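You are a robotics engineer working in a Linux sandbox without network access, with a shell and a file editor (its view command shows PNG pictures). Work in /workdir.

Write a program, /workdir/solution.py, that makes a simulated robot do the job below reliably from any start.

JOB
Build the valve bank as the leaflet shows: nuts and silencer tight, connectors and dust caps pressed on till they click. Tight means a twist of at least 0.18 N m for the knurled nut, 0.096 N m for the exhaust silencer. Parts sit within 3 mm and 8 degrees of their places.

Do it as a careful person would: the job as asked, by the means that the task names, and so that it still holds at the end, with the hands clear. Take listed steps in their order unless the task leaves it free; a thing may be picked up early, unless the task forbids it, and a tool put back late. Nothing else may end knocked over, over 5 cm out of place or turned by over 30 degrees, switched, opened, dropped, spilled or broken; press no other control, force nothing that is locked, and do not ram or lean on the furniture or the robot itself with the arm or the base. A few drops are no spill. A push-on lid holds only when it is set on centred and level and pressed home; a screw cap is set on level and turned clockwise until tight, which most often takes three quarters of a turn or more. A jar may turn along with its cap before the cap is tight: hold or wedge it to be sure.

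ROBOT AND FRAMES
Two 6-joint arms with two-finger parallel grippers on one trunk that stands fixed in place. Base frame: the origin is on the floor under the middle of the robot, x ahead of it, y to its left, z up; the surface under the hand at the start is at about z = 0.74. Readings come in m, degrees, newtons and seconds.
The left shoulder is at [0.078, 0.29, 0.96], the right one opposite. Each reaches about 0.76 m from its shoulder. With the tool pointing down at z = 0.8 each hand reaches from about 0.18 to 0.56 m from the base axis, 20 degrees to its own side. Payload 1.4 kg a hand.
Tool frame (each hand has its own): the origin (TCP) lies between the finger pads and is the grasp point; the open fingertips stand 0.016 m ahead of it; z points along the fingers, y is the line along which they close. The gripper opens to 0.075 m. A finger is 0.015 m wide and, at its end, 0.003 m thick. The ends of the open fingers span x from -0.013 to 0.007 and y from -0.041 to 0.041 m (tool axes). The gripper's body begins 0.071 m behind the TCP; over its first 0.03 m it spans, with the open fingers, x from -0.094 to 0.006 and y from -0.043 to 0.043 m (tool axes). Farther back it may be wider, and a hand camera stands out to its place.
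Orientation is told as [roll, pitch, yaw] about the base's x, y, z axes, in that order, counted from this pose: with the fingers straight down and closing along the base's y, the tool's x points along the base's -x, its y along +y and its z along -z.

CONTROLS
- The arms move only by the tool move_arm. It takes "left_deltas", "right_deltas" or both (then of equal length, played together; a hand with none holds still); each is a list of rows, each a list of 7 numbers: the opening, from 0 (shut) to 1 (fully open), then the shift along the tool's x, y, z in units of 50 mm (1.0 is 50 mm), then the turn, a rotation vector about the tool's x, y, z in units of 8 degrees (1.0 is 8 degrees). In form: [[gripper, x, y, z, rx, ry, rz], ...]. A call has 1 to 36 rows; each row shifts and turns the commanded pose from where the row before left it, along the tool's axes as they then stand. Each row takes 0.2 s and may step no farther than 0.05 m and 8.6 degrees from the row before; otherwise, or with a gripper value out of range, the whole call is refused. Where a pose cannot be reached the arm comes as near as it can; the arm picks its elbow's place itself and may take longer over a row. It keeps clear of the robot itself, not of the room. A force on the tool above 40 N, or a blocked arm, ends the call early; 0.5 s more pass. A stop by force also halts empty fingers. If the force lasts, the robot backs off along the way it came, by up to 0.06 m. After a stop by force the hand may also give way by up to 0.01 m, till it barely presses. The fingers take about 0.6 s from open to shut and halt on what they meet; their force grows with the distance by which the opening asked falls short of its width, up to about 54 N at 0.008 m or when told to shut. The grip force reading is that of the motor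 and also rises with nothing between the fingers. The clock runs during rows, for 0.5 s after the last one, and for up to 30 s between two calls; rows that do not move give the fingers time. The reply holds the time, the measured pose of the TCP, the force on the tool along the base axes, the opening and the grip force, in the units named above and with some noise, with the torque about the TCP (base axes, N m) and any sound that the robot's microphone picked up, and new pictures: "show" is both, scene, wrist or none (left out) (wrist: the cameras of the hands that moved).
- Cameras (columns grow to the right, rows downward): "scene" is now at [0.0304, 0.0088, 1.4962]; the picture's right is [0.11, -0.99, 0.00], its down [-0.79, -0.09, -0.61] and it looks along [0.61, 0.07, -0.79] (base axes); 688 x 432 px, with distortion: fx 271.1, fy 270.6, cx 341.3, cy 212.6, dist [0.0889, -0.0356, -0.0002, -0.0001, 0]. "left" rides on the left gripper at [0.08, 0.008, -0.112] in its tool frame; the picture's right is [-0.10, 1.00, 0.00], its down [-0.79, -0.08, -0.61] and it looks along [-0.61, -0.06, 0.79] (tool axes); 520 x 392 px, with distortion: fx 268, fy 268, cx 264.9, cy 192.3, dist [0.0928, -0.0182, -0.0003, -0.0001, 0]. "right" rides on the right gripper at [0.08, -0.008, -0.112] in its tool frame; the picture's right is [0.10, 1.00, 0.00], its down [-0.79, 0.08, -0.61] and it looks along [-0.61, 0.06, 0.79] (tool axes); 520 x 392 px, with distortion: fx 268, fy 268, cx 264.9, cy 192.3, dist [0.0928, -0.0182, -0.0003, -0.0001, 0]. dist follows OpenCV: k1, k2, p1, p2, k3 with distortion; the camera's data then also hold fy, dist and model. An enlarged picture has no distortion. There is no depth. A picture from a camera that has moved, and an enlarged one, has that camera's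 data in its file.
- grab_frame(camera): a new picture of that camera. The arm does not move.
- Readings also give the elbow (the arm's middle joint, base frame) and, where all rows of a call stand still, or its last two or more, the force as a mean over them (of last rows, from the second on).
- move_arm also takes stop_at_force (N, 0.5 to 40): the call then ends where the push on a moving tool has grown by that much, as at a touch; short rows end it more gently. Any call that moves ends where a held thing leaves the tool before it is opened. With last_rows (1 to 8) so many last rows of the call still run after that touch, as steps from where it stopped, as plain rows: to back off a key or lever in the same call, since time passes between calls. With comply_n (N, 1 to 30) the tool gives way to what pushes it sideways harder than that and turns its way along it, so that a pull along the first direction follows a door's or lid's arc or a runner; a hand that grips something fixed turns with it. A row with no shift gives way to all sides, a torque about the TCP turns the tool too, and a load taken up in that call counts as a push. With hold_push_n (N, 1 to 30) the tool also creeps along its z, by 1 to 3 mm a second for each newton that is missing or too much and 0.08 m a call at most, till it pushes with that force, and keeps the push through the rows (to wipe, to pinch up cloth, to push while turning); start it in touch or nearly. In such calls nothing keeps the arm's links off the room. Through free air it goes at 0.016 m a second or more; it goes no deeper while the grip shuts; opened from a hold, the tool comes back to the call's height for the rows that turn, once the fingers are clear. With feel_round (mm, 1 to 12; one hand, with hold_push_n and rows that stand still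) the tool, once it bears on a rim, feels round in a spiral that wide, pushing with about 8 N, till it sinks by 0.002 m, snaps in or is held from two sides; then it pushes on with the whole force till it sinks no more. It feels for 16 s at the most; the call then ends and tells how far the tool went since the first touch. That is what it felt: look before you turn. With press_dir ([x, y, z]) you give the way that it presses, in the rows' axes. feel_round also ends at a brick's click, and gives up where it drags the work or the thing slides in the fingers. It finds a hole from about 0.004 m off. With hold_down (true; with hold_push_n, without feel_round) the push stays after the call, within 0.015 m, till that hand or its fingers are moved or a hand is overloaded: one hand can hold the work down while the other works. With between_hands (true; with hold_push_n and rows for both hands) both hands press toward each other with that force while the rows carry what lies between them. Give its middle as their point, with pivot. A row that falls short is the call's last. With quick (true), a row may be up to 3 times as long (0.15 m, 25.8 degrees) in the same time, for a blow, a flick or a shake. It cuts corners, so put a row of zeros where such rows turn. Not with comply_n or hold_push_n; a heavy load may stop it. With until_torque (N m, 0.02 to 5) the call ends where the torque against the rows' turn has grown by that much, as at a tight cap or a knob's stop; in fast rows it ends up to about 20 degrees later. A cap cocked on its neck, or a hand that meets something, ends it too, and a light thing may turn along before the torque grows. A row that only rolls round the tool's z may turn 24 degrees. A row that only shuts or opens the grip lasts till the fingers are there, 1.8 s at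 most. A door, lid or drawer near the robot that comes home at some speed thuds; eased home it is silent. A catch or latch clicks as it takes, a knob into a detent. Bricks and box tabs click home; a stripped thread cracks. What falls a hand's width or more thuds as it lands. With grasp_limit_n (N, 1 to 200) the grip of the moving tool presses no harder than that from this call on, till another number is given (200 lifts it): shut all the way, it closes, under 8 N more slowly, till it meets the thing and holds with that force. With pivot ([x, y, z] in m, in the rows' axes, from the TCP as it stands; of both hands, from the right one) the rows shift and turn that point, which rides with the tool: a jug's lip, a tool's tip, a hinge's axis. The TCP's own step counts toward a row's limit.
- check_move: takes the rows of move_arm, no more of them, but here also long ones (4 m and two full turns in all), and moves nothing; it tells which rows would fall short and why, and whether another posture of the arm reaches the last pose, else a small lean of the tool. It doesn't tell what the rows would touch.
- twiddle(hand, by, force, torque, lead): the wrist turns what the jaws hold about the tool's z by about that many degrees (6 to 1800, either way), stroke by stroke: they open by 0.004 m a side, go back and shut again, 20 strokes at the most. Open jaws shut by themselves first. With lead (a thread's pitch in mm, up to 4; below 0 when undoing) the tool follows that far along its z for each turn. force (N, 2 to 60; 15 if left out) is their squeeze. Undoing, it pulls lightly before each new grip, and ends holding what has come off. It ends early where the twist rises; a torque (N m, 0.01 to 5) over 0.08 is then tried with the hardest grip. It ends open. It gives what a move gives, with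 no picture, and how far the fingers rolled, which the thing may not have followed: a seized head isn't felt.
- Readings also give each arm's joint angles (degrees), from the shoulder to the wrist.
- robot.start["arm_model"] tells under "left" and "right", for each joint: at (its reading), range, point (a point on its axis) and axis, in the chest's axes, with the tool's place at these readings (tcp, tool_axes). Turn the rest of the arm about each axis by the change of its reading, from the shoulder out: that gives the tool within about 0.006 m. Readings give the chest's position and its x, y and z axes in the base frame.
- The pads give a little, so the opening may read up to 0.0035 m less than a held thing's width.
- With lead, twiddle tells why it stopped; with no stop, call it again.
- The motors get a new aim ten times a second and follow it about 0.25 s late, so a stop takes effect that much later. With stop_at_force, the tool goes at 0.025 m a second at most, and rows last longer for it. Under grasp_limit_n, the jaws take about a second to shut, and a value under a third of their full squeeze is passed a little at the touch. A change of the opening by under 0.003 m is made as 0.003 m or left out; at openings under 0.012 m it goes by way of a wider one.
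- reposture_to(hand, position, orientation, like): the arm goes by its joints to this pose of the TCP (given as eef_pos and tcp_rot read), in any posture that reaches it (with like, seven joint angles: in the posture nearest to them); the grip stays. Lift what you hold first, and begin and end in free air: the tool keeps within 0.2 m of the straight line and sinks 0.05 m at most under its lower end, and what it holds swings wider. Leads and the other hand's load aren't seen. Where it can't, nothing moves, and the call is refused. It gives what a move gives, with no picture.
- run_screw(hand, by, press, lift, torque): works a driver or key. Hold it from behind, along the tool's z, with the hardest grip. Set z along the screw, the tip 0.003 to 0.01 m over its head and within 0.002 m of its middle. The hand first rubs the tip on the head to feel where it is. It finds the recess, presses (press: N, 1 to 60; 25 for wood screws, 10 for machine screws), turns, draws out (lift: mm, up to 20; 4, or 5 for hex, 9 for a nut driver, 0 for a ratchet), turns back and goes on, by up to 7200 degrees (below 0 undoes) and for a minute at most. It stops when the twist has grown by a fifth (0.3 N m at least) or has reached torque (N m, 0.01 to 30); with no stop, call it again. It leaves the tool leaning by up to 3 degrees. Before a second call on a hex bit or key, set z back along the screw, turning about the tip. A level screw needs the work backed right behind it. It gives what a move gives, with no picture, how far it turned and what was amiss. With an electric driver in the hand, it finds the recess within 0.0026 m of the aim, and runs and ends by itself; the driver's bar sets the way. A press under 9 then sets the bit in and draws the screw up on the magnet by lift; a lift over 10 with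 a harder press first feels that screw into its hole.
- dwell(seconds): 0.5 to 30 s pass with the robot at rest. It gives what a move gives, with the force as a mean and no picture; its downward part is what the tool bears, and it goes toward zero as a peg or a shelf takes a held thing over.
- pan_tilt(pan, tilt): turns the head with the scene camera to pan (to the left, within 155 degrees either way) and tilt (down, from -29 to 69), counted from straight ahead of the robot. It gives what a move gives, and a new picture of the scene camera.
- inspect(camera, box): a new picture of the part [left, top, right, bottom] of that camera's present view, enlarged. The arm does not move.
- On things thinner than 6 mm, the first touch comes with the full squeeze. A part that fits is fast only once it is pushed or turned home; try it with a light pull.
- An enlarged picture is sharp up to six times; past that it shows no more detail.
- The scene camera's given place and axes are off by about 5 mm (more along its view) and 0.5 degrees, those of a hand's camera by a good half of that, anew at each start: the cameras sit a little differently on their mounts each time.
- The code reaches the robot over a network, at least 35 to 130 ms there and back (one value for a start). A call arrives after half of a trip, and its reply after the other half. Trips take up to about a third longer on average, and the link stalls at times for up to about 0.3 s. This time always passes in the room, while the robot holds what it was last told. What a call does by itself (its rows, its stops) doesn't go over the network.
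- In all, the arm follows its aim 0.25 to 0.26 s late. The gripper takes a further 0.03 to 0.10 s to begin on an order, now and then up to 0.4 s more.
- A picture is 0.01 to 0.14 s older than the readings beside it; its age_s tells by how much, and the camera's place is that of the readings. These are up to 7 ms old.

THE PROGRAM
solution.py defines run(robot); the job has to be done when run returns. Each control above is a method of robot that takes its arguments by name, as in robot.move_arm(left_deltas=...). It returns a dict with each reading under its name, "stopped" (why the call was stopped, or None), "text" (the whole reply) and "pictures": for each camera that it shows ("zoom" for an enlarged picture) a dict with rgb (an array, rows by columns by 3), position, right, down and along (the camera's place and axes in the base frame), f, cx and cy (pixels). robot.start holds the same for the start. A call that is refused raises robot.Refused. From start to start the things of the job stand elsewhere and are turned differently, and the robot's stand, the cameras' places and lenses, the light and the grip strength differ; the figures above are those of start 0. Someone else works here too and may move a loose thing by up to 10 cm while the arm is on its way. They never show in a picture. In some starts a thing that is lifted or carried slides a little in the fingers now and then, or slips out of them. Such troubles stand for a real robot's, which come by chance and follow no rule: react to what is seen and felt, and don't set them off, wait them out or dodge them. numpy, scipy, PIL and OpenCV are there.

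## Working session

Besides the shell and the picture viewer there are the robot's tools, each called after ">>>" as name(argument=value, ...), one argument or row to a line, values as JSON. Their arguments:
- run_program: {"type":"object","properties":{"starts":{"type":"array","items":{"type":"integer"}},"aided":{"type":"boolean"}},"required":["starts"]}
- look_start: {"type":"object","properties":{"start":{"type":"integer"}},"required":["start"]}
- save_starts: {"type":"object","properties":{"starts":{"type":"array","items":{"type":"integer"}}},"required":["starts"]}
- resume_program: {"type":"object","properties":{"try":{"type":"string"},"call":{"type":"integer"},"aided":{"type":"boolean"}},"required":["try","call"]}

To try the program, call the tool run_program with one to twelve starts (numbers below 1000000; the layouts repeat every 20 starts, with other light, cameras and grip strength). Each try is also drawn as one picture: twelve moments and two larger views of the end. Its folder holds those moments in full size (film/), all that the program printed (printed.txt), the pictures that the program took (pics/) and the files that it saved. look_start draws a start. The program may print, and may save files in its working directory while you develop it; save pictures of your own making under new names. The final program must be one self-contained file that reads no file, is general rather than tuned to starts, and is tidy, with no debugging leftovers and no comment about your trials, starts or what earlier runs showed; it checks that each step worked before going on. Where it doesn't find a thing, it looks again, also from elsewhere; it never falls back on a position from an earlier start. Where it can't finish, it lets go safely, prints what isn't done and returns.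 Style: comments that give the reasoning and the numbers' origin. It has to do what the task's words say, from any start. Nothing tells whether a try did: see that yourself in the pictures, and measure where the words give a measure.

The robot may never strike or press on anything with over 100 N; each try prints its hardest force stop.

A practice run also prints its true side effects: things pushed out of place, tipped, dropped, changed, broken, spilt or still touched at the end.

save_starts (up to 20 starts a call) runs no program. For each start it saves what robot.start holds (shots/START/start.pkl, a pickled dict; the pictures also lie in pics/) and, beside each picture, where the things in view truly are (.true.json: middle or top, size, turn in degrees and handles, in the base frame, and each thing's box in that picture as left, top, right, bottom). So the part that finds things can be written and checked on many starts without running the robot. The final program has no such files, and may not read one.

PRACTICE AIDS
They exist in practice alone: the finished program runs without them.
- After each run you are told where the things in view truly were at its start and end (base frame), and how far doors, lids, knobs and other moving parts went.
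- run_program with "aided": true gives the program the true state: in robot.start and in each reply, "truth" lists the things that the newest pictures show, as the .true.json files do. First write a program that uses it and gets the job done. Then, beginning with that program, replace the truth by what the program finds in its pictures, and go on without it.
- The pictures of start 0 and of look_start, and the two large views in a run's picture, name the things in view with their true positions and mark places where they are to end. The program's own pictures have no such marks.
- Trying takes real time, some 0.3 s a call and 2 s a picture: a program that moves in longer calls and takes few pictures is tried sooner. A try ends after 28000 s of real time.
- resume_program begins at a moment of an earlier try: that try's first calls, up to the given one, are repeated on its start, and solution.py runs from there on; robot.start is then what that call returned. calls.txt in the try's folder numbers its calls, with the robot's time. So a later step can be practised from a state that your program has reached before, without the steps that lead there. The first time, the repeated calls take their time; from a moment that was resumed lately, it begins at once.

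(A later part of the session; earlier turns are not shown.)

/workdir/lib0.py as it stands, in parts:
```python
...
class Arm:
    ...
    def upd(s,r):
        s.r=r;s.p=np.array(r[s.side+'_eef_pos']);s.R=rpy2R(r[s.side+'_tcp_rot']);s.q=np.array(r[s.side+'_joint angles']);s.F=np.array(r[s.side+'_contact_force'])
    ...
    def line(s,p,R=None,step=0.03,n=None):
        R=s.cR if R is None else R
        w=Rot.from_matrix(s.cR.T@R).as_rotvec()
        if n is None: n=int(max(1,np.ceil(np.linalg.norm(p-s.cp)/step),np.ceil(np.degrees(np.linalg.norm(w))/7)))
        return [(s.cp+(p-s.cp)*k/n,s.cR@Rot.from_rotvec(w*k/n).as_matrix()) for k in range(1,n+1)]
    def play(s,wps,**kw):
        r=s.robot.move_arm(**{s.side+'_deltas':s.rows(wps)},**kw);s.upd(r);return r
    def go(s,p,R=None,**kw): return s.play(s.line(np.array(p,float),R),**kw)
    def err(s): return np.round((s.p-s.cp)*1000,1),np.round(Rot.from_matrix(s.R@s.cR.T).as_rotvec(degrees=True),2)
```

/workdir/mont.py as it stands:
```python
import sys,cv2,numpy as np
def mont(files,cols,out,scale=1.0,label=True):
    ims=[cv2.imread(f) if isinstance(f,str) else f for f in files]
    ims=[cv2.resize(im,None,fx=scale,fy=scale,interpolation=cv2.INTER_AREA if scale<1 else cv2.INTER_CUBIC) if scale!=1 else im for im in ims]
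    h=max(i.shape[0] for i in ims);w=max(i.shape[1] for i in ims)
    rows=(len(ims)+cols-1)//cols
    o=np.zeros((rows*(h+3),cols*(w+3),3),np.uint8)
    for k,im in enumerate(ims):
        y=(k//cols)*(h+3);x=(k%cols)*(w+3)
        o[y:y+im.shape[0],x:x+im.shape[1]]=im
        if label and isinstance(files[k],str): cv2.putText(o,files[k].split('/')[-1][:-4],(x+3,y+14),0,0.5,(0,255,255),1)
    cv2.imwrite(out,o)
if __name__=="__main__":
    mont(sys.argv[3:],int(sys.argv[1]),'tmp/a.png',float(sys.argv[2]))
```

```bash
cd /workdir; cat > kin.py <<'E'
import numpy as np
from scipy.spatial.transform import Rotation as Rot
R0=np.diag([-1.,1,-1])
def rotv(v):
    t=np.linalg.norm(v)
    if t<1e-12: return np.eye(3)
    k=v/t;K=np.array([[0,-k[2],k[1]],[k[2],0,-k[0]],[-k[1],k[0],0]])
    return np.eye(3)+np.sin(t)*K+(1-np.cos(t))*K@K
def logR(R): return Rot.from_matrix(R).as_rotvec()
J=[0,1,3,4,5,6]
class Kin:
    def __init__(s,m,chest=np.array([0,0,0.96])):
        s.at=np.radians(np.array(m['at'])[J]);s.rng=np.radians(np.array(m['range'])[J])
        s.pt=np.array(m['point'])[J]+chest;s.ax=np.array(m['axis'])[J];s.ax/=np.linalg.norm(s.ax,axis=1)[:,None]
        s.tcp=np.array(m['tcp'])+chest;u,_,v=np.linalg.svd(np.array(m['tool_axes']).T);s.R=u@v
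    def fk(s,q,full=False):
        R=np.eye(3);t=np.zeros(3);P=[];A=[]
        for i in range(6):
            P.append(R@s.pt[i]+t);A.append(R@s.ax[i])
            Ri=rotv(s.ax[i]*(q[i]-s.at[i]));t=t+R@(s.pt[i]-Ri@s.pt[i]);R=R@Ri
        p=R@s.tcp+t
        if not full: return p,R@s.R
        P=np.array(P);A=np.array(A)
        return p,R@s.R,np.vstack([np.cross(A,p-P).T,A.T]),P
    def ik(s,p,R,q=None):
        q=s.at.copy() if q is None else q.copy()
        for it in range(60):
            p1,R1,Jm,_=s.fk(q,True)
            e=np.r_[p-p1,0.2*logR(R@R1.T)];Jm=Jm*np.array([1,1,1,.2,.2,.2])[:,None]
            if np.linalg.norm(e)<1e-5: break
            dq=np.linalg.solve(Jm.T@Jm+1e-5*np.eye(6),Jm.T@e);dq*=min(1,0.3/np.abs(dq).max())
            q=np.clip(q+dq,s.rng[:,0],s.rng[:,1])
        return q,np.linalg.norm(e)
E
cat > t1.py <<'E'
import pickle,json,numpy as np,cv2,glob
from kin import *
for i in range(20):
    d=pickle.load(open(f'shots/{i}/start.pkl','rb'))
    T=json.load(open(f'shots/{i}/pics/000_scene.true.json'))['things']
    def c(n): 
        a=[t for t in T if t['name']==n]; return np.round(np.mean([t['centre'] for t in a],0),3),len(a),a[0]['yaw'] if a else None
    p=d['pictures']['scene']
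    # nipples: brass pixels back-projected to z=0.785
    im=p['rgb'];hsv=cv2.cvtColor(im,cv2.COLOR_RGB2HSV)
    m=((hsv[...,0]>10)&(hsv[...,0]<30)&(hsv[...,1]>140)&(hsv[...,2]>60)).astype(np.uint8)
    n,l,st,ce=cv2.connectedComponentsWithStats(m)
    K=np.array([[p['f'],0,p['cx']],[0,p['fy'],p['cy']],[0,0,1]])
    u=cv2.undistortPoints(ce[1:].reshape(-1,1,2),K,p['dist']).reshape(-1,2)
    r=u[:,:1]*p['right']+u[:,1:]*p['down']+p['along']
    X=p['position']+r*((0.785-p['position'][2])/r[:,2])[:,None]
    X=X[(abs(X[:,1])<0.16)&(X[:,0]<0.58)&(st[1:,4]>5)]
    try: print(i,'coil',*c('solenoid coil'),'nut',*c('knurled nut'),'nip',np.round(X[np.argsort(X[:,1])][:,:2],3).tolist(),p['f'],d['pictures']['left']['f'])
    except Exception as e: print(i,e)
E
python3 t1.py 2>&1 | grep -v Warn
```

```text
0 coil [0.549 0.265 0.77 ] 3 -115.0 nut [ 0.414 -0.364  0.754] 3 -81.0 nip [[0.455, -0.082], [0.455, -0.011], [0.457, 0.06]] 271.1 268.0
1 coil [0.542 0.291 0.77 ] 3 -107.0 nut [ 0.517 -0.388  0.754] 3 -80.0 nip [[0.448, -0.08], [0.449, -0.01], [0.448, 0.062]] 293.0 268.0
2 coil [0.583 0.28  0.77 ] 3 -98.0 nut [ 0.537 -0.316  0.754] 3 -77.0 nip [[0.449, -0.081], [0.449, -0.009], [0.448, 0.061]] 347.8 268.0
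3 coil [0.64  0.261 0.77 ] 3 -99.0 nut [ 0.381 -0.31   0.754] 3 -103.0 nip [[0.462, -0.074], [0.463, -0.002], [0.462, 0.071]] 307.9 268.0
4 coil [0.527 0.311 0.77 ] 3 -74.0 nut [ 0.497 -0.382  0.754] 3 -97.0 nip [[0.452, -0.082], [0.452, -0.01], [0.452, 0.061]] 337.7 268.0
5 coil [0.513 0.322 0.77 ] 3 -59.0 nut [ 0.508 -0.381  0.754] 3 -74.0 nip [[0.465, -0.078], [0.466, 0.065]] 311.1 268.0
6 coil [0.491 0.302 0.77 ] 3 -104.0 nut [ 0.502 -0.36   0.754] 3 -103.0 nip [[0.454, -0.085], [0.453, -0.013], [0.453, 0.059]] 323.3 268.0
7 coil [0.565 0.288 0.77 ] 3 -77.0 nut [ 0.505 -0.374  0.754] 3 -66.0 nip [[0.453, -0.083], [0.453, -0.013], [0.452, 0.058]] 341.3 268.0
8 coil [0.487 0.299 0.77 ] 3 -71.0 nut [ 0.423 -0.351  0.754] 3 -115.0 nip [[0.451, -0.084], [0.45, 0.059]] 262.2 268.0
9 coil [0.49  0.301 0.77 ] 3 -60.0 nut [ 0.447 -0.32   0.754] 3 -105.0 nip [[0.452, -0.084], [0.453, -0.013], [0.452, 0.059]] 283.2 268.0
10 coil [0.582 0.332 0.77 ] 3 -64.0 nut [ 0.544 -0.359  0.754] 3 -83.0 nip [[0.443, -0.071], [0.443, -0.001], [0.442, 0.07]] 264.0 268.0
11 coil [0.579 0.284 0.77 ] 3 -81.0 nut [ 0.496 -0.371  0.754] 3 -87.0 nip [[0.467, -0.073], [0.467, -0.002], [0.468, 0.07]] 314.8 268.0
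12 coil [0.584 0.293 0.77 ] 3 -93.0 nut [ 0.505 -0.406  0.754] 3 -57.0 nip [[0.458, -0.077], [0.46, -0.007], [0.46, 0.065]] 337.7 268.0
13 coil [0.516 0.285 0.77 ] 3 -94.0 nut [ 0.504 -0.347  0.754] 3 -111.0 nip [[0.462, 0.064]] 276.9 268.0
14 coil [0.527 0.263 0.77 ] 3 -96.0 nut [ 0.447 -0.357  0.754] 3 -79.0 nip [] 265.2 268.0
15 coil [0.508 0.33  0.77 ] 3 -83.0 nut [ 0.398 -0.34   0.754] 3 -90.0 nip [[0.455, -0.002], [0.456, 0.069]] 354.7 268.0
16 coil [0.517 0.284 0.77 ] 3 -102.0 nut [ 0.481 -0.333  0.754] 3 -85.0 nip [[0.451, -0.079], [0.45, -0.008], [0.449, 0.064]] 323.0 268.0
17 coil [0.481 0.318 0.77 ] 3 -61.0 nut [ 0.437 -0.387  0.754] 3 -89.0 nip [[0.458, -0.089], [0.458, 0.054]] 282.6 268.0
18 coil [0.616 0.293 0.77 ] 3 -111.0 nut [ 0.55  -0.37   0.754] 3 -94.0 nip [[0.453, -0.083], [0.454, -0.011], [0.453, 0.06]] 267.2 268.0
19 coil [0.497 0.278 0.77 ] 3 -81.0 nut [ 0.49  -0.386  0.754] 3 -89.0 nip [[0.463, -0.079], [0.462, -0.006], [0.46, 0.064]] 324.1 268.0
```

```bash
cd /workdir; cat > t2.py <<'E'
import pickle,json,numpy as np
from kin import *
d=pickle.load(open('shots/2/start.pkl','rb'))
K={s:Kin(d['arm_model'][s]) for s in ('left','right')}
def RR(yaw,tilt): return rotv(np.radians([0,0,yaw]))@rotv(np.radians([0,-tilt,0]))@R0
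def show(side,name,p,yaws,tilts):
    print(side,name,p)
    for t in tilts:
        s=''
        for y in yaws:
            q,e=K[side].ik(np.array(p),RR(y,t))
            q=np.degrees(q)
            s+=f' {y:4d}:'+(f'e{q[2]:3.0f} w{q[3]:3.0f} y{q[4]:4.0f} r{q[5]:4.0f} |' if e<2e-4 else f'   -{e*1000:3.0f}mm            |')
        print('  tilt',t,s)
Y=[-30,0,30,60,90,120]
show('right','nut R',[0.50,-0.075,0.855],Y,[0,10,20,30])
show('right','nut M',[0.50,0.0,0.855],Y,[0,10,20,30])
show('right','nut L',[0.50,0.07,0.855],Y,[20,30,40])
show('right','conn L',[0.54,0.07,0.87],[0],[30,35,40,45,50,55])
show('right','conn M',[0.54,0.0,0.87],[0],[15,20,25,30,35,40])
show('left','coil R',[0.50,-0.085,0.90],[0],[20,25,30,35,40,45,50])
show('left','coil far',[0.65,0.33,0.78],[-20,0,30],[20,25,30,35,40])
show('right','sil',[0.47,-0.13,0.80],Y,[0,10,20])
show('right','sil pick',[0.67,-0.37,0.78],[-30,0,30],[20,30,40])
E
python3 t2.py
```

```text
right nut R [0.5, -0.075, 0.855]
  tilt 0   -30:   - 25mm            |    0:   - 20mm            |   30:   - 21mm            |   60:   - 17mm            |   90:e 25 w 86 y  90 r -59 |  120:e 48 w 74 y  90 r -88 |
  tilt 10   -30:e 47 w 70 y  98 r  55 |    0:e 46 w 67 y  94 r  26 |   30:e 46 w 66 y  90 r  -3 |   60:e 46 w 67 y  85 r -32 |   90:e 47 w 71 y  81 r -61 |  120:e 47 w 76 y  80 r -91 |
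  tilt 20   -30:e 61 w 58 y 107 r  57 |    0:e 68 w 48 y  99 r  26 |   30:e 71 w 45 y  89 r  -3 |   60:e 67 w 49 y  79 r -32 |   90:e 59 w 61 y  72 r -63 |  120:e 45 w 79 y  70 r -95 |
  tilt 30   -30:e 72 w 48 y 116 r  58 |    0:e 84 w 31 y 104 r  26 |   30:e 88 w 26 y  88 r  -3 |   60:e 83 w 33 y  73 r -32 |   90:e 68 w 53 y  62 r -65 |  120:e 40 w 83 y  60 r -99 |
right nut M [0.5, 0.0, 0.855]
  tilt 0   -30:   - 31mm            |    0:   - 35mm            |   30:   - 43mm            |   60:   - 42mm            |   90:   - 33mm            |  120:   - 36mm            |
  tilt 10   -30:   - 11mm            |    0:   - 18mm            |   30:   - 17mm            |   60:   - 16mm            |   90:   - 14mm            |  120:   - 36mm            |
  tilt 20   -30:e 23 w 79 y 108 r  64 |    0:e 44 w 60 y 101 r  34 |   30:e 50 w 54 y  92 r   4 |   60:e 47 w 57 y  81 r -25 |   90:e 33 w 71 y  73 r -55 |  120:   - 38mm            |
  tilt 30   -30:e 45 w 64 y 118 r  66 |    0:e 66 w 41 y 108 r  33 |   30:e 73 w 32 y  92 r   4 |   60:e 69 w 37 y  76 r -25 |   90:e 53 w 56 y  64 r -56 |  120:   - 12mm            |
right nut L [0.5, 0.07, 0.855]
  tilt 20   -30:   - 36mm            |    0:   - 25mm            |   30:   - 16mm            |   60:   - 18mm            |   90:   - 31mm            |  120:   - 35mm            |
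  tilt 30   -30:   - 31mm            |    0:e 33 w 58 y 110 r  39 |   30:e 50 w 43 y  95 r   9 |   60:e 47 w 46 y  79 r -19 |   90:   -  4mm            |  120:   - 32mm            |
  tilt 40   -30:   - 20mm            |    0:e 59 w 37 y 117 r  38 |   30:e 73 w 20 y  97 r   9 |   60:e 70 w 23 y  76 r -18 |   90:e 48 w 47 y  58 r -49 |  120:   - 30mm            |
right conn L [0.54, 0.07, 0.87]
  tilt 30     0:   - 25mm            |
  tilt 35     0:   -  8mm            |
  tilt 40     0:e 35 w 48 y 116 r  35 |
  tilt 45     0:e 50 w 36 y 119 r  34 |
  tilt 50     0:e 60 w 25 y 122 r  32 |
  tilt 55     0:e 68 w 15 y 125 r  30 |
right conn M [0.54, 0.0, 0.87]
  tilt 15     0:   - 35mm            |
  tilt 20     0:   - 19mm            |
  tilt 25     0:e 20 w 69 y 104 r  31 |
  tilt 30     0:e 45 w 52 y 106 r  31 |
  tilt 35     0:e 57 w 41 y 109 r  30 |
  tilt 40     0:e 67 w 31 y 112 r  29 |
left coil R [0.5, -0.085, 0.9]
  tilt 20     0:   - 46mm            |
  tilt 25     0:   - 29mm            |
  tilt 30     0:   - 16mm            |
  tilt 35     0:   -  0mm            |
  tilt 40     0:e 42 w 50 y 118 r  39 |
  tilt 45     0:e 54 w 40 y 121 r  38 |
  tilt 50     0:e 63 w 30 y 125 r  36 |
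left coil far [0.65, 0.33, 0.78]
  tilt 20   -20:   - 21mm            |    0:   - 18mm            |   30:   - 20mm            |
  tilt 25   -20:   -  1mm            |    0:e 28 w 50 y  89 r  -3 |   30:   -  2mm            |
  tilt 30   -20:e 44 w 39 y  78 r -22 |    0:e 50 w 34 y  88 r  -3 |   30:e 42 w 41 y 104 r  26 |
  tilt 35   -20:e 58 w 27 y  76 r -21 |    0:e 62 w 22 y  88 r  -3 |   30:e 56 w 29 y 107 r  25 |
  tilt 40   -20:e 67 w 16 y  74 r -21 |    0:e 72 w 11 y  88 r  -3 |   30:e 65 w 18 y 109 r  24 |
right sil [0.47, -0.13, 0.8]
  tilt 0   -30:e 68 w 58 y  90 r  48 |    0:e 62 w 61 y  90 r  21 |   30:e 60 w 62 y  90 r  -7 |   60:e 65 w 60 y  90 r -34 |   90:e 73 w 56 y  90 r -62 |  120:e 82 w 52 y  90 r -92 |
  tilt 10   -30:e 80 w 47 y  98 r  51 |    0:e 80 w 44 y  94 r  22 |   30:e 79 w 44 y  89 r  -7 |   60:e 80 w 46 y  84 r -36 |   90:e 80 w 50 y  81 r -65 |  120:e 80 w 55 y  80 r -96 |
  tilt 20   -30:e 89 w 37 y 106 r  52 |    0:e 94 w 28 y  98 r  22 |   30:e 95 w 27 y  87 r  -7 |   60:e 92 w 32 y  78 r -37 |   90:e 86 w 44 y  71 r -68 |  120:e 77 w 58 y  70 r-100 |
right sil pick [0.67, -0.37, 0.78]
  tilt 20   -30:   - 43mm            |    0:   - 39mm            |   30:   - 47mm            |
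  tilt 30   -30:   -  6mm            |    0:e 22 w 48 y  86 r  -6 |   30:   - 16mm            |
  tilt 40   -30:e 54 w 23 y 107 r  21 |    0:e 60 w 17 y  85 r  -6 |   30:e 44 w 33 y  65 r -34 |
```

```bash
cd /workdir
cat >> lib0.py <<'E'
def RR(yaw,tilt): return Rot.from_euler('yz',[-tilt,yaw],degrees=True).as_matrix()@R0
E
cat > solution.py <<'E'
import sys,os,time
sys.path.insert(0,'/workdir')
from lib0 import *
def run(robot):
    a=Arm(robot,'left',robot.start);b=Arm(robot,'right',robot.start)
    log=[]
    def snap(arm,boxes=()):
        r=robot.grab_frame(camera=arm.side);log.append((arm.side,arm.r,r))
        for bx in boxes:
            r=robot.inspect(camera=arm.side,box=bx);log.append((arm.side,arm.r,r))
    b.go([0.36,-0.06,0.92],RR(60,30));print(b.r['text'][-200:] if 'reach' in b.r['text'] else '')
    a.go([0.36,0.16,0.90],RR(-60,60))
    snap(a,[[130,20,390,216]])
    robot.grab_frame(camera='scene')
    b.go([0.36,-0.06,0.92],RR(0,0))
    snap(a,[[130,20,390,216]])
    a.go([0.30,0.35,0.95],RR(0,10))
    for p,y,t in (([0.44,-0.03,0.88],0,15),([0.47,-0.01,0.88],30,30),([0.47,0.06,0.88],40,35),([0.43,-0.08,0.86],-20,25)):
        b.go(p,RR(y,t));snap(b,[[178,125,352,256]])
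    rng=np.random.default_rng(0)
    P=np.array([0.47,-0.01,0.90]);R=RR(30,30)
    for mode in ('plain','dither','slow'):
        E=[]
        for k in range(8):
            d=rng.normal(size=3);d*=0.02/np.linalg.norm(d)
            b.go(P+d,R)
            if mode=='plain': b.go(P,R)
            elif mode=='slow': b.play(b.line(P,R,n=10))
            else:
                w=[]
                for j,amp in enumerate([1,-.8,.6,-.45,.3,-.2,.1,0]):
                    w+=[(P+amp*np.array([0.002,0.004,0.005]),R@Rot.from_rotvec(amp*np.array([1,1,1.]),degrees=True).as_matrix())]*2
                b.play(w)
            e=np.concatenate(b.err());b.upd(robot.dwell(seconds=1.0));E.append(np.r_[e,b.err()[0]-e[:3]])
        print(mode,np.round(np.mean(E,0),2),np.round(np.std(E,0),2))
    pickle.dump(log,open('log.pkl','wb'))
E
```

```text
(no output)
```

>>> run_program(
  starts=[2],
)

```text
start 2: the program ran to its end; ended at 135 s after 93 calls; force stops 0; side effects: none; picture: runs/005_start2/film.png
truly, at the start (base frame, m): steel spacer middle [0.442, 0.372, 0.752], turned -98.0 degrees; seal ring middle [0.502, 0.364, 0.752], turned -98.0 degrees; solenoid coil middle [0.593, 0.351, 0.77], turned -98.0 degrees; steel spacer middle [0.432, 0.301, 0.752], turned -98.0 degrees; seal ring middle [0.492, 0.292, 0.752], turned -98.0 degrees; solenoid coil middle [0.583, 0.28, 0.77], turned -98.0 degrees; steel spacer middle [0.422, 0.23, 0.752], turned -98.0 degrees; seal ring middle [0.482, 0.221, 0.752], turned -98.0 degrees; solenoid coil middle [0.573, 0.208, 0.77], turned -98.0 degrees; knurled nut middle [0.52, -0.246, 0.754], turned -77.0 degrees; valve connector middle [0.585, -0.231, 0.763], turned -77.0 degrees; dust cap middle [0.462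, -0.26, 0.755], turned -77.0 degrees; knurled nut middle [0.537, -0.316, 0.754], turned -77.0 degrees; valve connector middle [0.602, -0.301, 0.763], turned -77.0 degrees; dust cap middle [0.479, -0.33, 0.755], turned -77.0 degrees; knurled nut middle [0.553, -0.386, 0.754], turned -77.0 degrees
truly, at the end (base frame, m): steel spacer middle [0.442, 0.372, 0.752], turned -98.0 degrees; seal ring middle [0.502, 0.364, 0.752], turned -98.0 degrees; solenoid coil middle [0.593, 0.351, 0.77], turned -98.0 degrees; steel spacer middle [0.432, 0.301, 0.752], turned -98.0 degrees; seal ring middle [0.492, 0.292, 0.752], turned -98.0 degrees; solenoid coil middle [0.583, 0.28, 0.77], turned -98.0 degrees; steel spacer middle [0.422, 0.23, 0.752], turned -98.0 degrees; seal ring middle [0.482, 0.221, 0.752], turned -98.0 degrees; solenoid coil middle [0.573, 0.208, 0.77], turned -98.0 degrees; knurled nut middle [0.52, -0.246, 0.754], turned -77.0 degrees; valve connector middle [0.585, -0.231, 0.763], turned -77.0 degrees; dust cap middle [0.462, -0.26, 0.755], turned -77.0 degrees; knurled nut middle [0.537, -0.316, 0.754], turned -77.0 degrees; valve connector middle [0.602, -0.301, 0.763], turned -77.0 degrees; dust cap middle [0.479, -0.33, 0.755], turned -77.0 degrees; knurled nut middle [0.553, -0.386, 0.754], turned -77.0 degrees

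plain [ 0.14 -0.45  0.45 -0.05  0.02 -0.03 -0.09  0.07 -0.22] [0.77 1.39 3.66 0.32 0.46 0.09 0.24 0.25 0.51]
dither [-0.82 -0.6  -1.   -0.03  0.07 -0.07 -0.05  0.11 -0.  ] [0.7  0.51 1.08 0.13 0.11 0.11 0.17 0.3  0.05]
slow [-2.24 -0.76 -1.83 -0.04  0.14 -0.17  0.06 -0.11 -0.16] [0.68 1.   1.4  0.14 0.24 0.18 0.07 0.17 0.26]
```

```bash
cd /workdir; ls runs/005*/pics | grep png | tr '\n' ' '; python3 mont.py 3 1 $(ls runs/005*/pics/*.png | grep -v 000_ | head -13 | grep -v scene)
```

```text
000_left.png 000_right.png 000_scene.png 004_left.png 005_zoom.png 006_scene.png 008_left.png 009_zoom.png 013_right.png 014_zoom.png 016_right.png 017_zoom.png 019_right.png 020_zoom.png 023_right.png 024_zoom.png 
```

View /workdir/tmp/a.png

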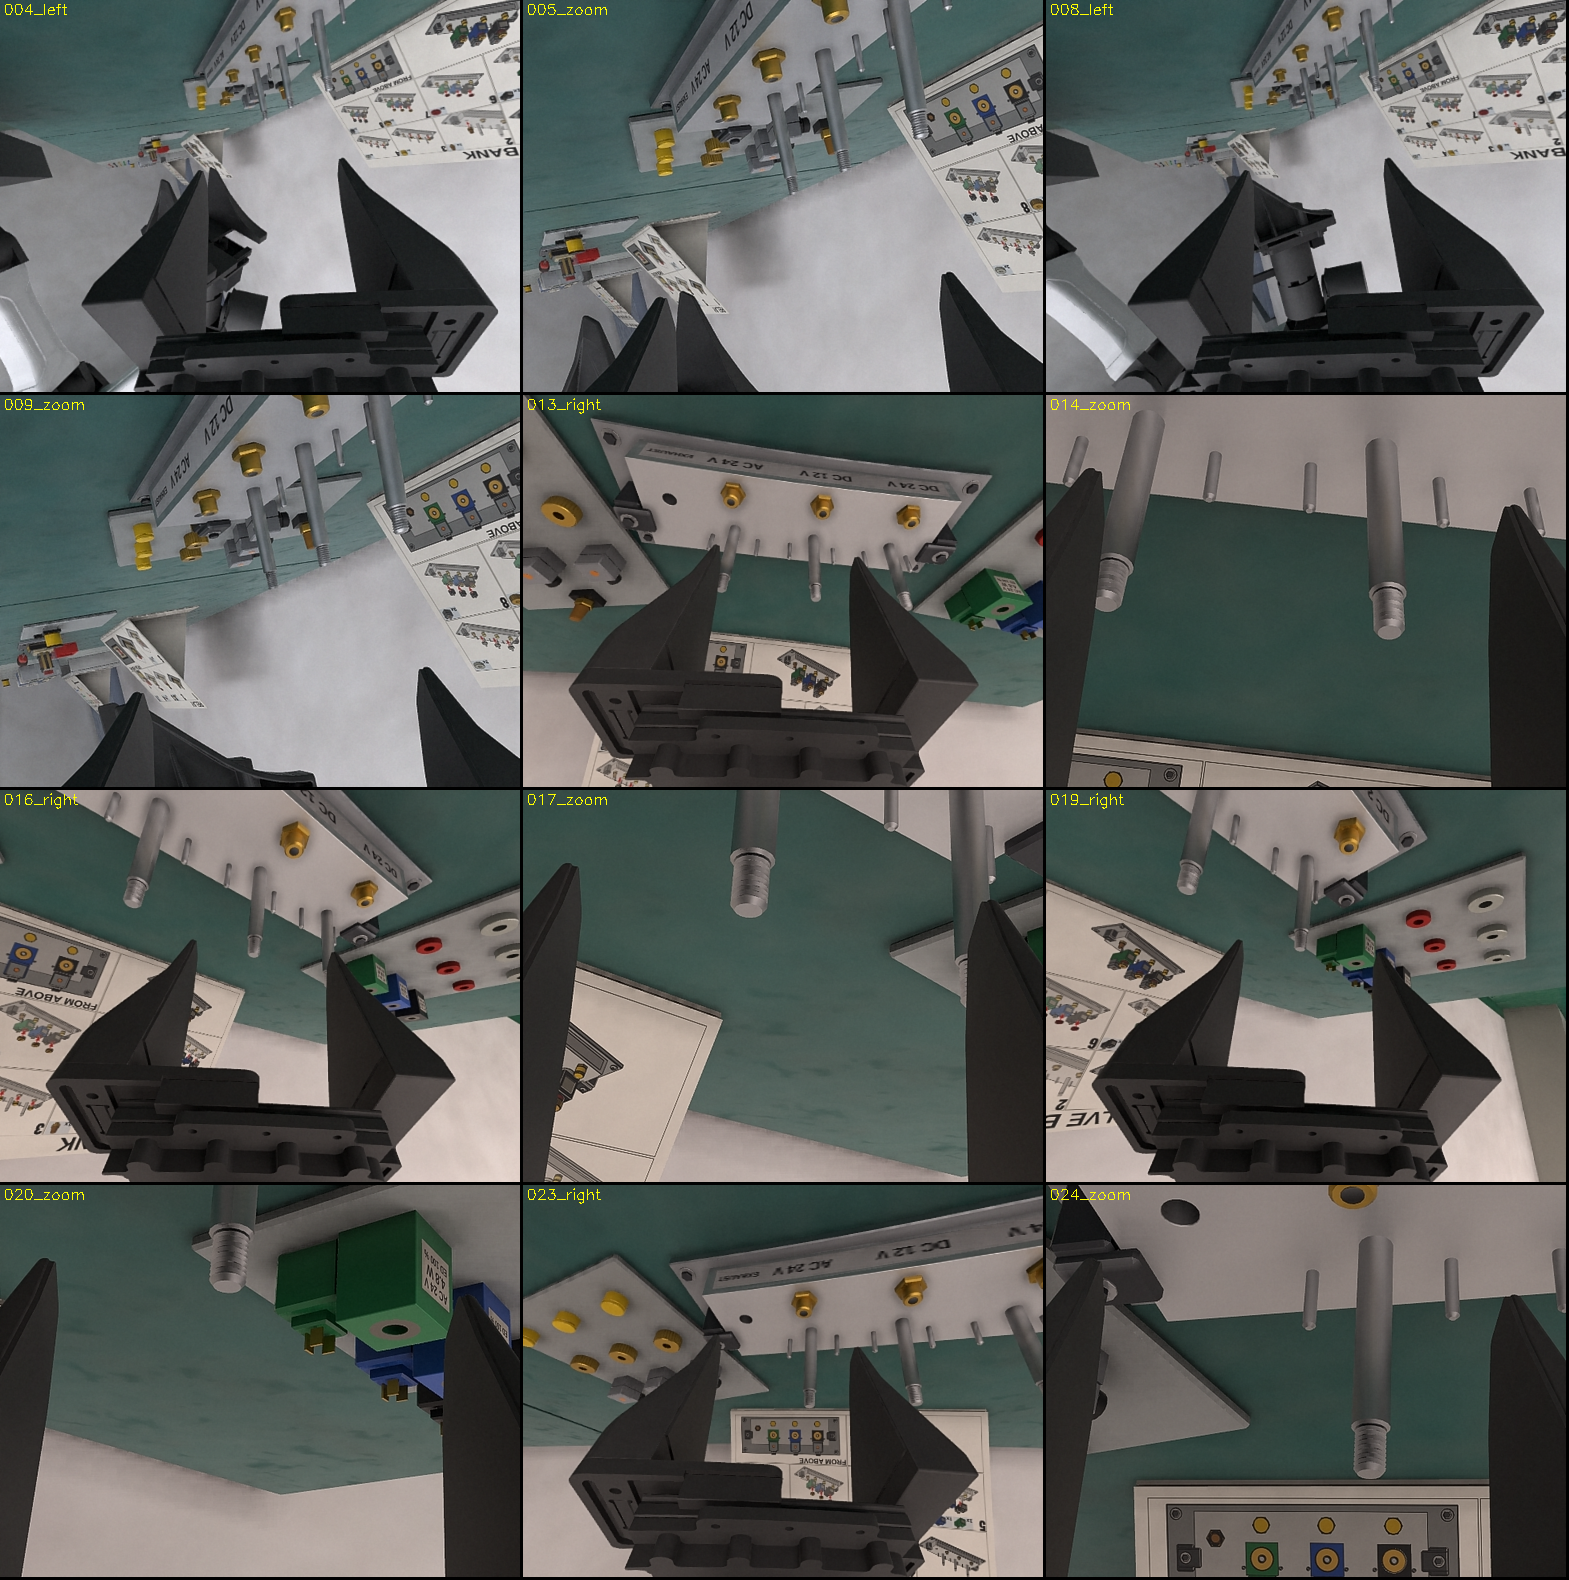

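```bash
cd /workdir; cat > grid.py <<'E'
import sys,cv2,numpy as np
def grid(f,box=None,s=2,step=20):
    im=cv2.imread(f) if isinstance(f,str) else f
    if box is None: box=[0,0,im.shape[1],im.shape[0]]
    im=im[box[1]:box[3],box[0]:box[2]]
    im=cv2.resize(im,None,fx=s,fy=s,interpolation=cv2.INTER_CUBIC)
    for x in range(-(-box[0]//step)*step,box[2],step):
        X=int((x-box[0]+.5)*s);cv2.line(im,(X,0),(X,6),(0,255,255));cv2.putText(im,str(x),(X-10,18),0,0.35,(0,255,255))
    for y in range(-(-box[1]//step)*step,box[3],step):
        Y=int((y-box[1]+.5)*s);cv2.line(im,(0,Y),(6,Y),(0,255,255));cv2.putText(im,str(y),(8,Y+4),0,0.35,(0,255,255))
    return im
E
python3 -c "
from grid import *
a=grid('runs/005_start2/pics/013_right.png',[0,0,520,230],3);b=grid('runs/005_start2/pics/023_right.png',[0,0,520,240],3)
cv2.imwrite('tmp/a.png',np.vstack([a,b]))"
```

```text
(no output)
```

View /workdir/tmp/a.png

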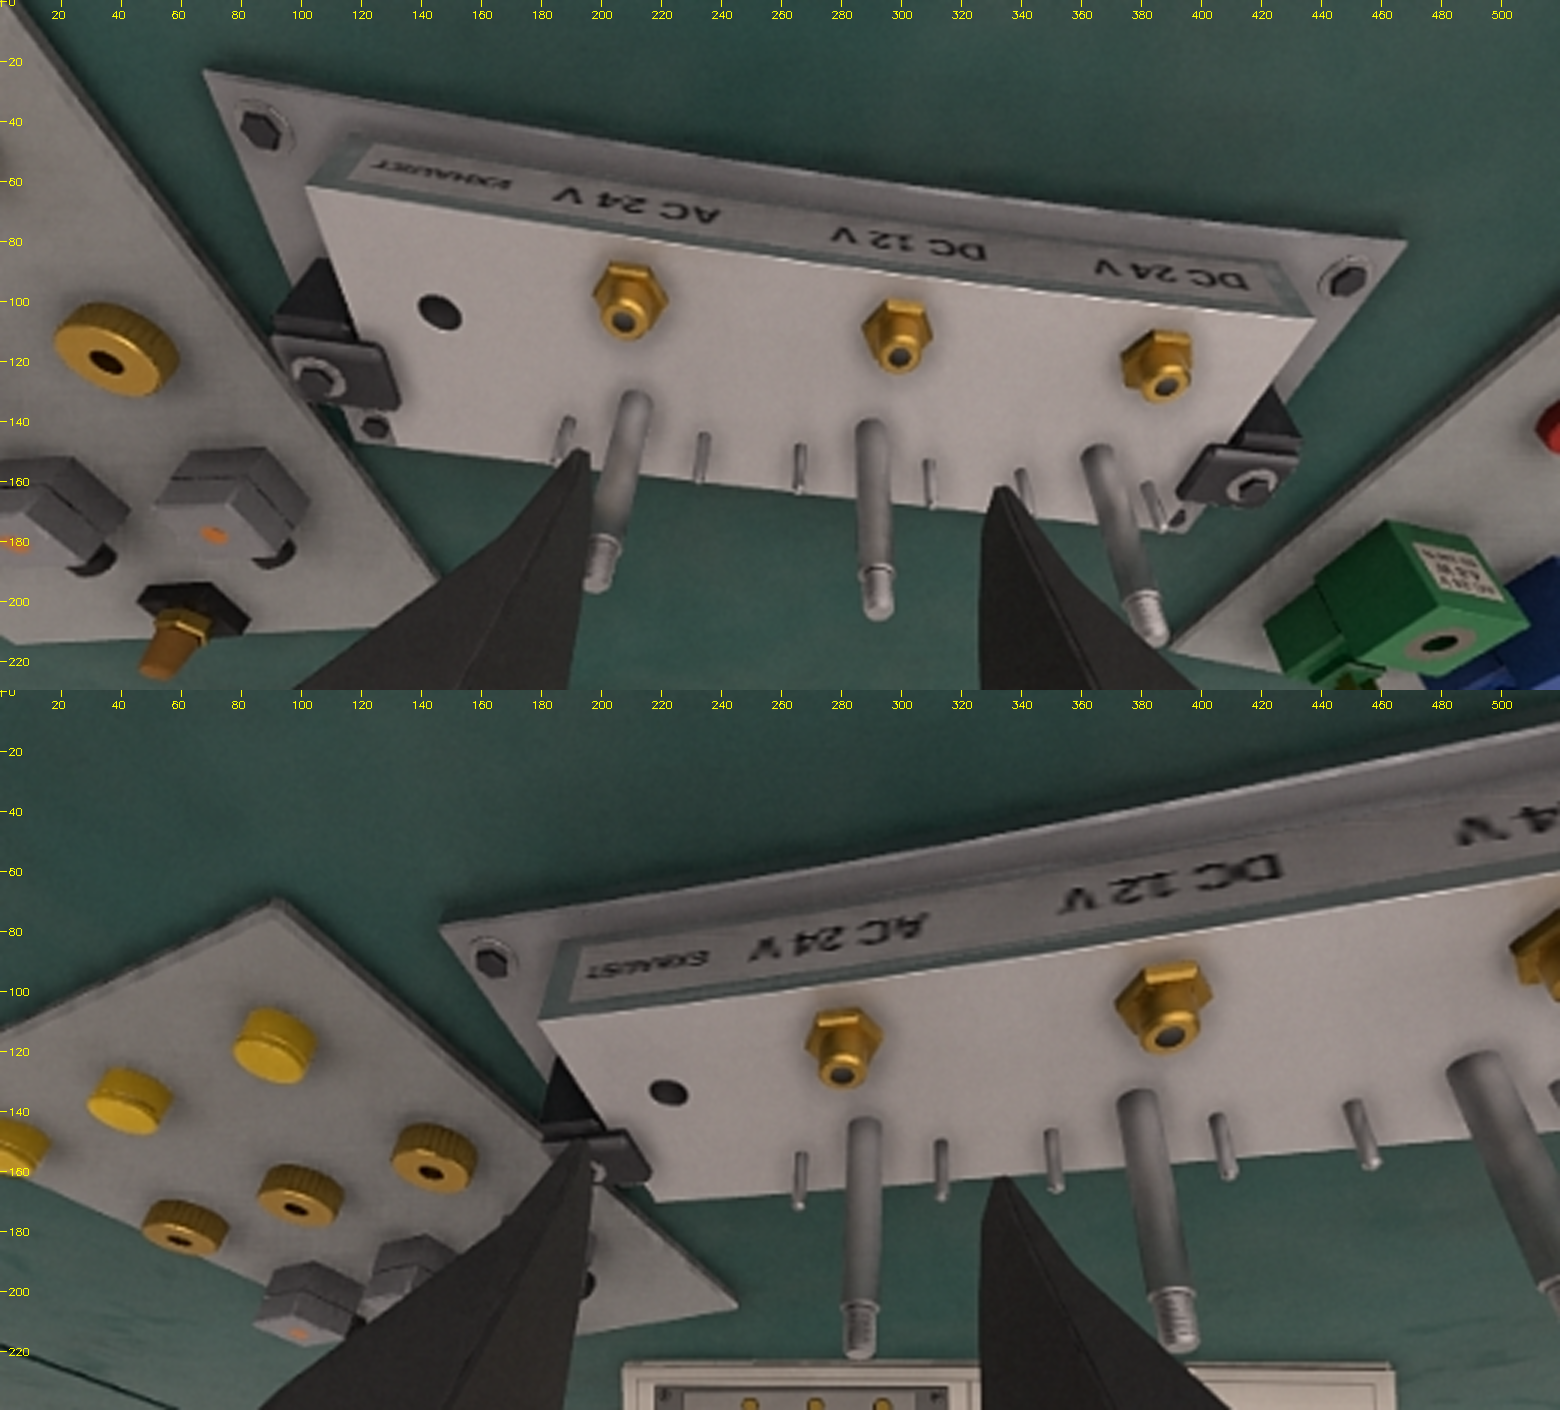

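```bash
cd /workdir; cat > t3.py <<'E'
import json,numpy as np,cv2
from scipy.optimize import least_squares
from kin import rotv,logR
def cam(f):
    j=json.load(open(f));R=np.array([j['right'],j['down'],j['along']]).T;u,_,v=np.linalg.svd(R)
    return dict(R=u@v,t=np.array(j['position'])*1000,K=np.array([[j['f'],0,j['cx']],[0,j.get('fy',j['f']),j['cy']],[0,0,1]]),d=np.array(j.get('dist',[0,0,0,0,0.]),float))
G=dict(px0=-65,px1=45,py0=-160,py1=120,pz=-22,bx0=-52,bx1=30,by0=-135,by1=100,bz=-20,sp=72,nx=-38,nz=12,tz=70,sz=60,pinx=15,piny=21,pinz=16,hx=-22,hy=-115,bolt=10,boltz=-18,cly0=-145,cly1=110,clx=-10,clz=8)
def pts(g):
    P=dict(pFL=(g['px0'],g['py1'],g['pz']),pFR=(g['px0'],g['py0'],g['pz']),pBL=(g['px1'],g['py1'],g['pz']),pBR=(g['px1'],g['py0'],g['pz']),
      bFL=(g['bx0'],g['by1'],0),bFR=(g['bx0'],g['by0'],0),bBL=(g['bx1'],g['by1'],0),bBR=(g['bx1'],g['by0'],0),hole=(g['hx'],g['hy'],0),bFRb=(g['bx0'],g['by0'],g['bz']),
      boltFR=(g['px0']+g['bolt'],g['py0']+g['bolt'],g['boltz']),boltFL=(g['px0']+g['bolt'],g['py1']-g['bolt'],g['boltz']),boltBR=(g['px1']-g['bolt'],g['py0']+g['bolt'],g['boltz']),boltBL=(g['px1']-g['bolt'],g['py1']-g['bolt'],g['boltz']),
      clL=(g['clx'],g['cly1'],g['clz']),clR=(g['clx'],g['cly0'],g['clz']))
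    for n,y in zip('LMR',(g['sp'],0,-g['sp'])):
        P['n'+n]=(g['nx'],y,g['nz']);P['t'+n]=(0,y,g['tz']);P['b'+n]=(0,y,0);P['s'+n]=(0,y,g['sz'])
        P['pl'+n]=(g['pinx'],y+g['piny'],g['pinz']);P['pr'+n]=(g['pinx'],y-g['piny'],g['pinz'])
        P['ql'+n]=(g['pinx'],y+g['piny'],0);P['qr'+n]=(g['pinx'],y-g['piny'],0)
    return P
def sc(d,s,ox,oy): return {k:((x-ox+.5)/s-.5,(y-oy+.5)/s-.5) for k,(x,y) in d.items()}
V=[('runs/003_start2/pics/007_zoom.json',sc(dict(pBL=(89,974),pFL=(58,1263),bBL=(161,995),bFL=(145,1197),bL=(260,1068),tL=(250,946),sL=(252,966),qlL=(201,1042),qrL=(322,1044),plL=(198,1008),prL=(321,1010),nL=(252,1138),nM=(472,1141),tM=(476,948),bM=(472,1071),boltFL=(89,1228),boltBL=(113,992),clL=(120,1050)),1,0,872)),
('runs/003_start2/pics/008_zoom.json',sc(dict(pBR=(1191,988),pFR=(1227,1278),bBR=(1124,1006),bFR=(1146,1209),hole=(1067,1131),nR=(917,1144),tR=(929,952),bR=(908,1075),tM=(701,948),plR=(851,1014),prR=(975,1016),boltFR=(1195,1243),boltBR=(1166,1005),clR=(1170,1063),bFRb=(1137,1252)),1,691,872)),
('runs/005_start2/pics/013_right.json',sc(dict(pFR=(203,70),pFL=(1408,242),bFR=(305,185),bFL=(1315,320),hole=(440,312),nR=(624,321),nM=(900,357),nL=(1167,385),tM=(879,611),tL=(1156,636),bM=(870,430),bR=(637,400),boltFR=(258,133),boltFL=(1349,283),clR=(312,383),clL=(1255,491),bFRb=(347,131),prM=(799,491),plM=(932,506),plR=(700,482),boltBR=(374,428)),3,0,0)),
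('runs/005_start2/pics/023_right.json',sc(dict(pFR=(440,927),bFR=(538,1020),bBR=(655,1202),hole=(669,1093),nR=(841,1075),nM=(1170,1037),tR=(860,1352),tM=(1182,1345),sR=(861,1306),bR=(865,1125),bM=(1137,1098),prR=(799,1208),plR=(942,1199),prM=(1057,1191),plM=(1231,1178),prL=(1373,1167),boltFR=(491,965),bFRb=(562,940)),3,0,690))]
C=[cam(f) for f,_ in V];keys=list(G)
M=np.array([490,-10,772.])
def res(x):
    g=dict(zip(keys,x));P=pts(g);r=[(g['sp']-72)*100]
    for i,(c,(f,o)) in enumerate(zip(C,V)):
        j=0 if i<2 else i-1
        v=x[len(keys)+6*j:][:6];R=rotv(v[:3])@c['R'];t=rotv(v[:3])@(c['t']-M)+v[3:]
        X=(np.array([P[k] for k in o])-t)@R
        u=cv2.projectPoints(X,np.zeros(3),np.zeros(3),c['K'],c['d'])[0][:,0]
        r+=list(((u-np.array(list(o.values())))*(1 if i<2 else 2)).ravel())
    return np.array(r)
s=least_squares(res,np.r_[list(G.values()),np.zeros(18)],loss='soft_l1')
print({k:round(float(v),1) for k,v in zip(keys,s.x)});print(np.std(s.fun),np.abs(s.fun).max())
for v in s.x[len(keys):].reshape(-1,6): print(np.degrees(v[:3]).round(2),v[3:].round(1))
E
python3 t3.py
```

```text
{'px0': -59.6, 'px1': 59.0, 'py0': -179.3, 'py1': 139.2, 'pz': -30.1, 'bx0': -51.3, 'bx1': 29.7, 'by0': -148.1, 'by1': 107.8, 'bz': -29.1, 'sp': 72.0, 'nx': -36.9, 'nz': 14.8, 'tz': 71.3, 'sz': 58.9, 'pinx': 10.4, 'piny': 20.8, 'pinz': 20.5, 'hx': -21.6, 'hy': -124.2, 'bolt': 10.5, 'boltz': -25.7, 'cly0': -159.0, 'cly1': 118.7, 'clx': -0.6, 'clz': 10.8}
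0.67787331333406 4.70042508854624
[ 0.03 -0.28 -0.18] [-0.2  0.2 -1.7]
[-0.67  1.6   1.9 ] [-8.8 -6.  -5.8]
[-1.    2.18  2.15] [-12.1  -4.1  -8.9]
```

```bash
cd /workdir; cat >> lib0.py <<'E'
def box_at(pic,X,w=130):
    d=np.array(X)-pic['position'];z=d@pic['along'];x=d@pic['right']/z;y=d@pic['down']/z
    k=1+0.0928*(x*x+y*y);u=pic['cx']+pic['f']*x*k;v=pic['cy']+pic['f']*y*k
    H,W=pic['rgb'].shape[:2];h=w*H/W
    u=np.clip(u,w/2,W-w/2);v=np.clip(v,h/2,H-h/2)
    return [int(u-w/2),int(v-h/2),int(u+w/2),int(v+h/2)]
E
cat > solution.py <<'E'
import sys,os,time
sys.path.insert(0,'/workdir')
from lib0 import *
def run(robot):
    a=Arm(robot,'left',robot.start);b=Arm(robot,'right',robot.start)
    log=[]
    def snap(arm,tag,Xs=(),w=130):
        arm.upd(robot.dwell(seconds=0.5))
        r=robot.grab_frame(camera=arm.side);log.append((arm.side,tag,arm.r,r));p=r['pictures'][arm.side]
        for X in Xs:
            r=robot.inspect(camera=arm.side,box=box_at(p,X,w));log.append((arm.side,tag+'z',arm.r,r))
    def visit(arm,tag,X,yaw,tilt,up=0.04,w=130,back=0.02):
        X=np.array(X);R=RR(yaw,tilt);h=np.array([np.cos(np.radians(yaw)),np.sin(np.radians(yaw)),0])
        arm.go(X+[0,0,up]-back*h,R)
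        if 'reach' in arm.r['text']: print(tag,'reach');arm.cp=arm.p.copy()
        snap(arm,tag,[X],w)
    for yaw,tilt in ((-8,30),(35,20),(-40,35)):
        visit(a,'spacer',[0.432,0.301,0.752],yaw,tilt,0.05,back=0)
        visit(a,'ring',[0.492,0.292,0.752],yaw,tilt,0.055,back=0)
        a.go(a.cp+[0,0,0.03]);visit(a,'coil',[0.575,0.28,0.775],yaw,tilt+5,0.06,170)
    visit(a,'coil',[0.575,0.21,0.775],-60,35,0.06,170,0.03)
    for X,y,t in (([0.49,0.062,0.845],-30,25),([0.49,-0.01,0.845],0,35),([0.49,-0.082,0.845],-40,35),([0.45,0.0,0.80],-20,15)):
        visit(a,'man',X,y,t,0.045 if X[2]>0.82 else 0.09,260)
    a.go([0.36,0.3,0.93],RR(0,55));snap(a,'fing1')
    for g in (0.6,0.3,0):
        a.g=g;a.play([(a.cp,a.cR)]*3);snap(a,'fing%g'%g)
    r=robot.inspect(camera='left',box=[200,120,330,218]);log.append(('left','fing0z',a.r,r))
    a.g=1;a.go([0.3,0.4,0.95],RR(0,10))
    for yaw,tilt in ((13,30),(50,25),(-25,35)):
        visit(b,'cap',[0.479,-0.33,0.755],yaw,tilt,0.05,100,back=0)
        visit(b,'nut',[0.537,-0.316,0.754],yaw,tilt,0.055,110,back=0)
        b.go(b.cp+[0,0,0.03]);visit(b,'conn',[0.598,-0.301,0.763],yaw,tilt+5,0.06,130)
        visit(b,'sil',[0.66,-0.288,0.775],yaw,tilt+8,0.06,110,0.04)
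    b.go([0.45,-0.2,0.9],RR(0,20))
    for X,y,t,w in (([0.468,-0.134,0.775],0,15,130),([0.453,-0.082,0.785],20,25,100),([0.453,-0.01,0.785],50,25,100)):
        visit(b,'man',X,y,t,0.09,w)
    b.g=0.35;b.go([0.35,-0.05,1.0],RR(90,10)@Rot.from_euler('y',0).as_matrix())
    r=robot.grab_frame(camera='scene');p=r['pictures']['scene']
    r=robot.inspect(camera='scene',box=box_at(p,b.p+[0,0,0.04],260));log.append(('scene','grip',b.r,r))
    pickle.dump(log,open('log.pkl','wb'))
E
```

```text
(no output)
```

>>> run_program(
  starts=[2],
)

```text
start 2: the program ran to its end; ended at 104 s after 140 calls; force stops 0; side effects: none; picture: runs/006_start2/film.png
truly, at the start (base frame, m): steel spacer middle [0.442, 0.372, 0.752], turned -98.0 degrees; seal ring middle [0.502, 0.364, 0.752], turned -98.0 degrees; solenoid coil middle [0.593, 0.351, 0.77], turned -98.0 degrees; steel spacer middle [0.432, 0.301, 0.752], turned -98.0 degrees; seal ring middle [0.492, 0.292, 0.752], turned -98.0 degrees; solenoid coil middle [0.583, 0.28, 0.77], turned -98.0 degrees; steel spacer middle [0.422, 0.23, 0.752], turned -98.0 degrees; seal ring middle [0.482, 0.221, 0.752], turned -98.0 degrees; solenoid coil middle [0.573, 0.208, 0.77], turned -98.0 degrees; knurled nut middle [0.52, -0.246, 0.754], turned -77.0 degrees; valve connector middle [0.585, -0.231, 0.763], turned -77.0 degrees; dust cap middle [0.462, -0.26, 0.755], turned -77.0 degrees; knurled nut middle [0.537, -0.316, 0.754], turned -77.0 degrees; valve connector middle [0.602, -0.301, 0.763], turned -77.0 degrees; dust cap middle [0.479, -0.33, 0.755], turned -77.0 degrees; knurled nut middle [0.553, -0.386, 0.754], turned -77.0 degrees
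truly, at the end (base frame, m): steel spacer middle [0.442, 0.372, 0.752], turned -98.0 degrees; seal ring middle [0.502, 0.364, 0.752], turned -98.0 degrees; solenoid coil middle [0.593, 0.351, 0.77], turned -98.0 degrees; steel spacer middle [0.432, 0.301, 0.752], turned -98.0 degrees; seal ring middle [0.492, 0.292, 0.752], turned -98.0 degrees; solenoid coil middle [0.583, 0.28, 0.77], turned -98.0 degrees; steel spacer middle [0.422, 0.23, 0.752], turned -98.0 degrees; seal ring middle [0.482, 0.221, 0.752], turned -98.0 degrees; solenoid coil middle [0.573, 0.208, 0.77], turned -98.0 degrees; knurled nut middle [0.52, -0.246, 0.754], turned -77.0 degrees; valve connector middle [0.585, -0.231, 0.763], turned -77.0 degrees; dust cap middle [0.462, -0.26, 0.755], turned -77.0 degrees; knurled nut middle [0.537, -0.316, 0.754], turned -77.0 degrees; valve connector middle [0.602, -0.301, 0.763], turned -77.0 degrees; dust cap middle [0.479, -0.33, 0.755], turned -77.0 degrees; knurled nut middle [0.553, -0.386, 0.754], turned -77.0 degrees
```

```bash
cd /workdir; cat runs/006*/printed.txt; python3 -c "
import pickle,cv2
from mont import mont
L=pickle.load(open('runs/006_start2/log.pkl','rb'))
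print([(i,l[1]) for i,l in enumerate(L)])
g=lambda l:list(l[3]['pictures'].values())[0]['rgb'][::-1,::-1,::-1].copy()
mont([g(l) for l in L if l[1] in('spacerz','ringz','coilz')][:9],3,'tmp/a.png')
mont([g(l) for l in L if l[1] in('capz','nutz','connz','silz')],3,'tmp/b.png')
"
```

```text
[(0, 'spacer'), (1, 'spacerz'), (2, 'ring'), (3, 'ringz'), (4, 'coil'), (5, 'coilz'), (6, 'spacer'), (7, 'spacerz'), (8, 'ring'), (9, 'ringz'), (10, 'coil'), (11, 'coilz'), (12, 'spacer'), (13, 'spacerz'), (14, 'ring'), (15, 'ringz'), (16, 'coil'), (17, 'coilz'), (18, 'coil'), (19, 'coilz'), (20, 'man'), (21, 'manz'), (22, 'man'), (23, 'manz'), (24, 'man'), (25, 'manz'), (26, 'man'), (27, 'manz'), (28, 'fing1'), (29, 'fing0.6'), (30, 'fing0.3'), (31, 'fing0'), (32, 'fing0z'), (33, 'cap'), (34, 'capz'), (35, 'nut'), (36, 'nutz'), (37, 'conn'), (38, 'connz'), (39, 'sil'), (40, 'silz'), (41, 'cap'), (42, 'capz'), (43, 'nut'), (44, 'nutz'), (45, 'conn'), (46, 'connz'), (47, 'sil'), (48, 'silz'), (49, 'cap'), (50, 'capz'), (51, 'nut'), (52, 'nutz'), (53, 'conn'), (54, 'connz'), (55, 'sil'), (56, 'silz'), (57, 'man'), (58, 'manz'), (59, 'man'), (60, 'manz'), (61, 'man'), (62, 'manz'), (63, 'grip')]
```

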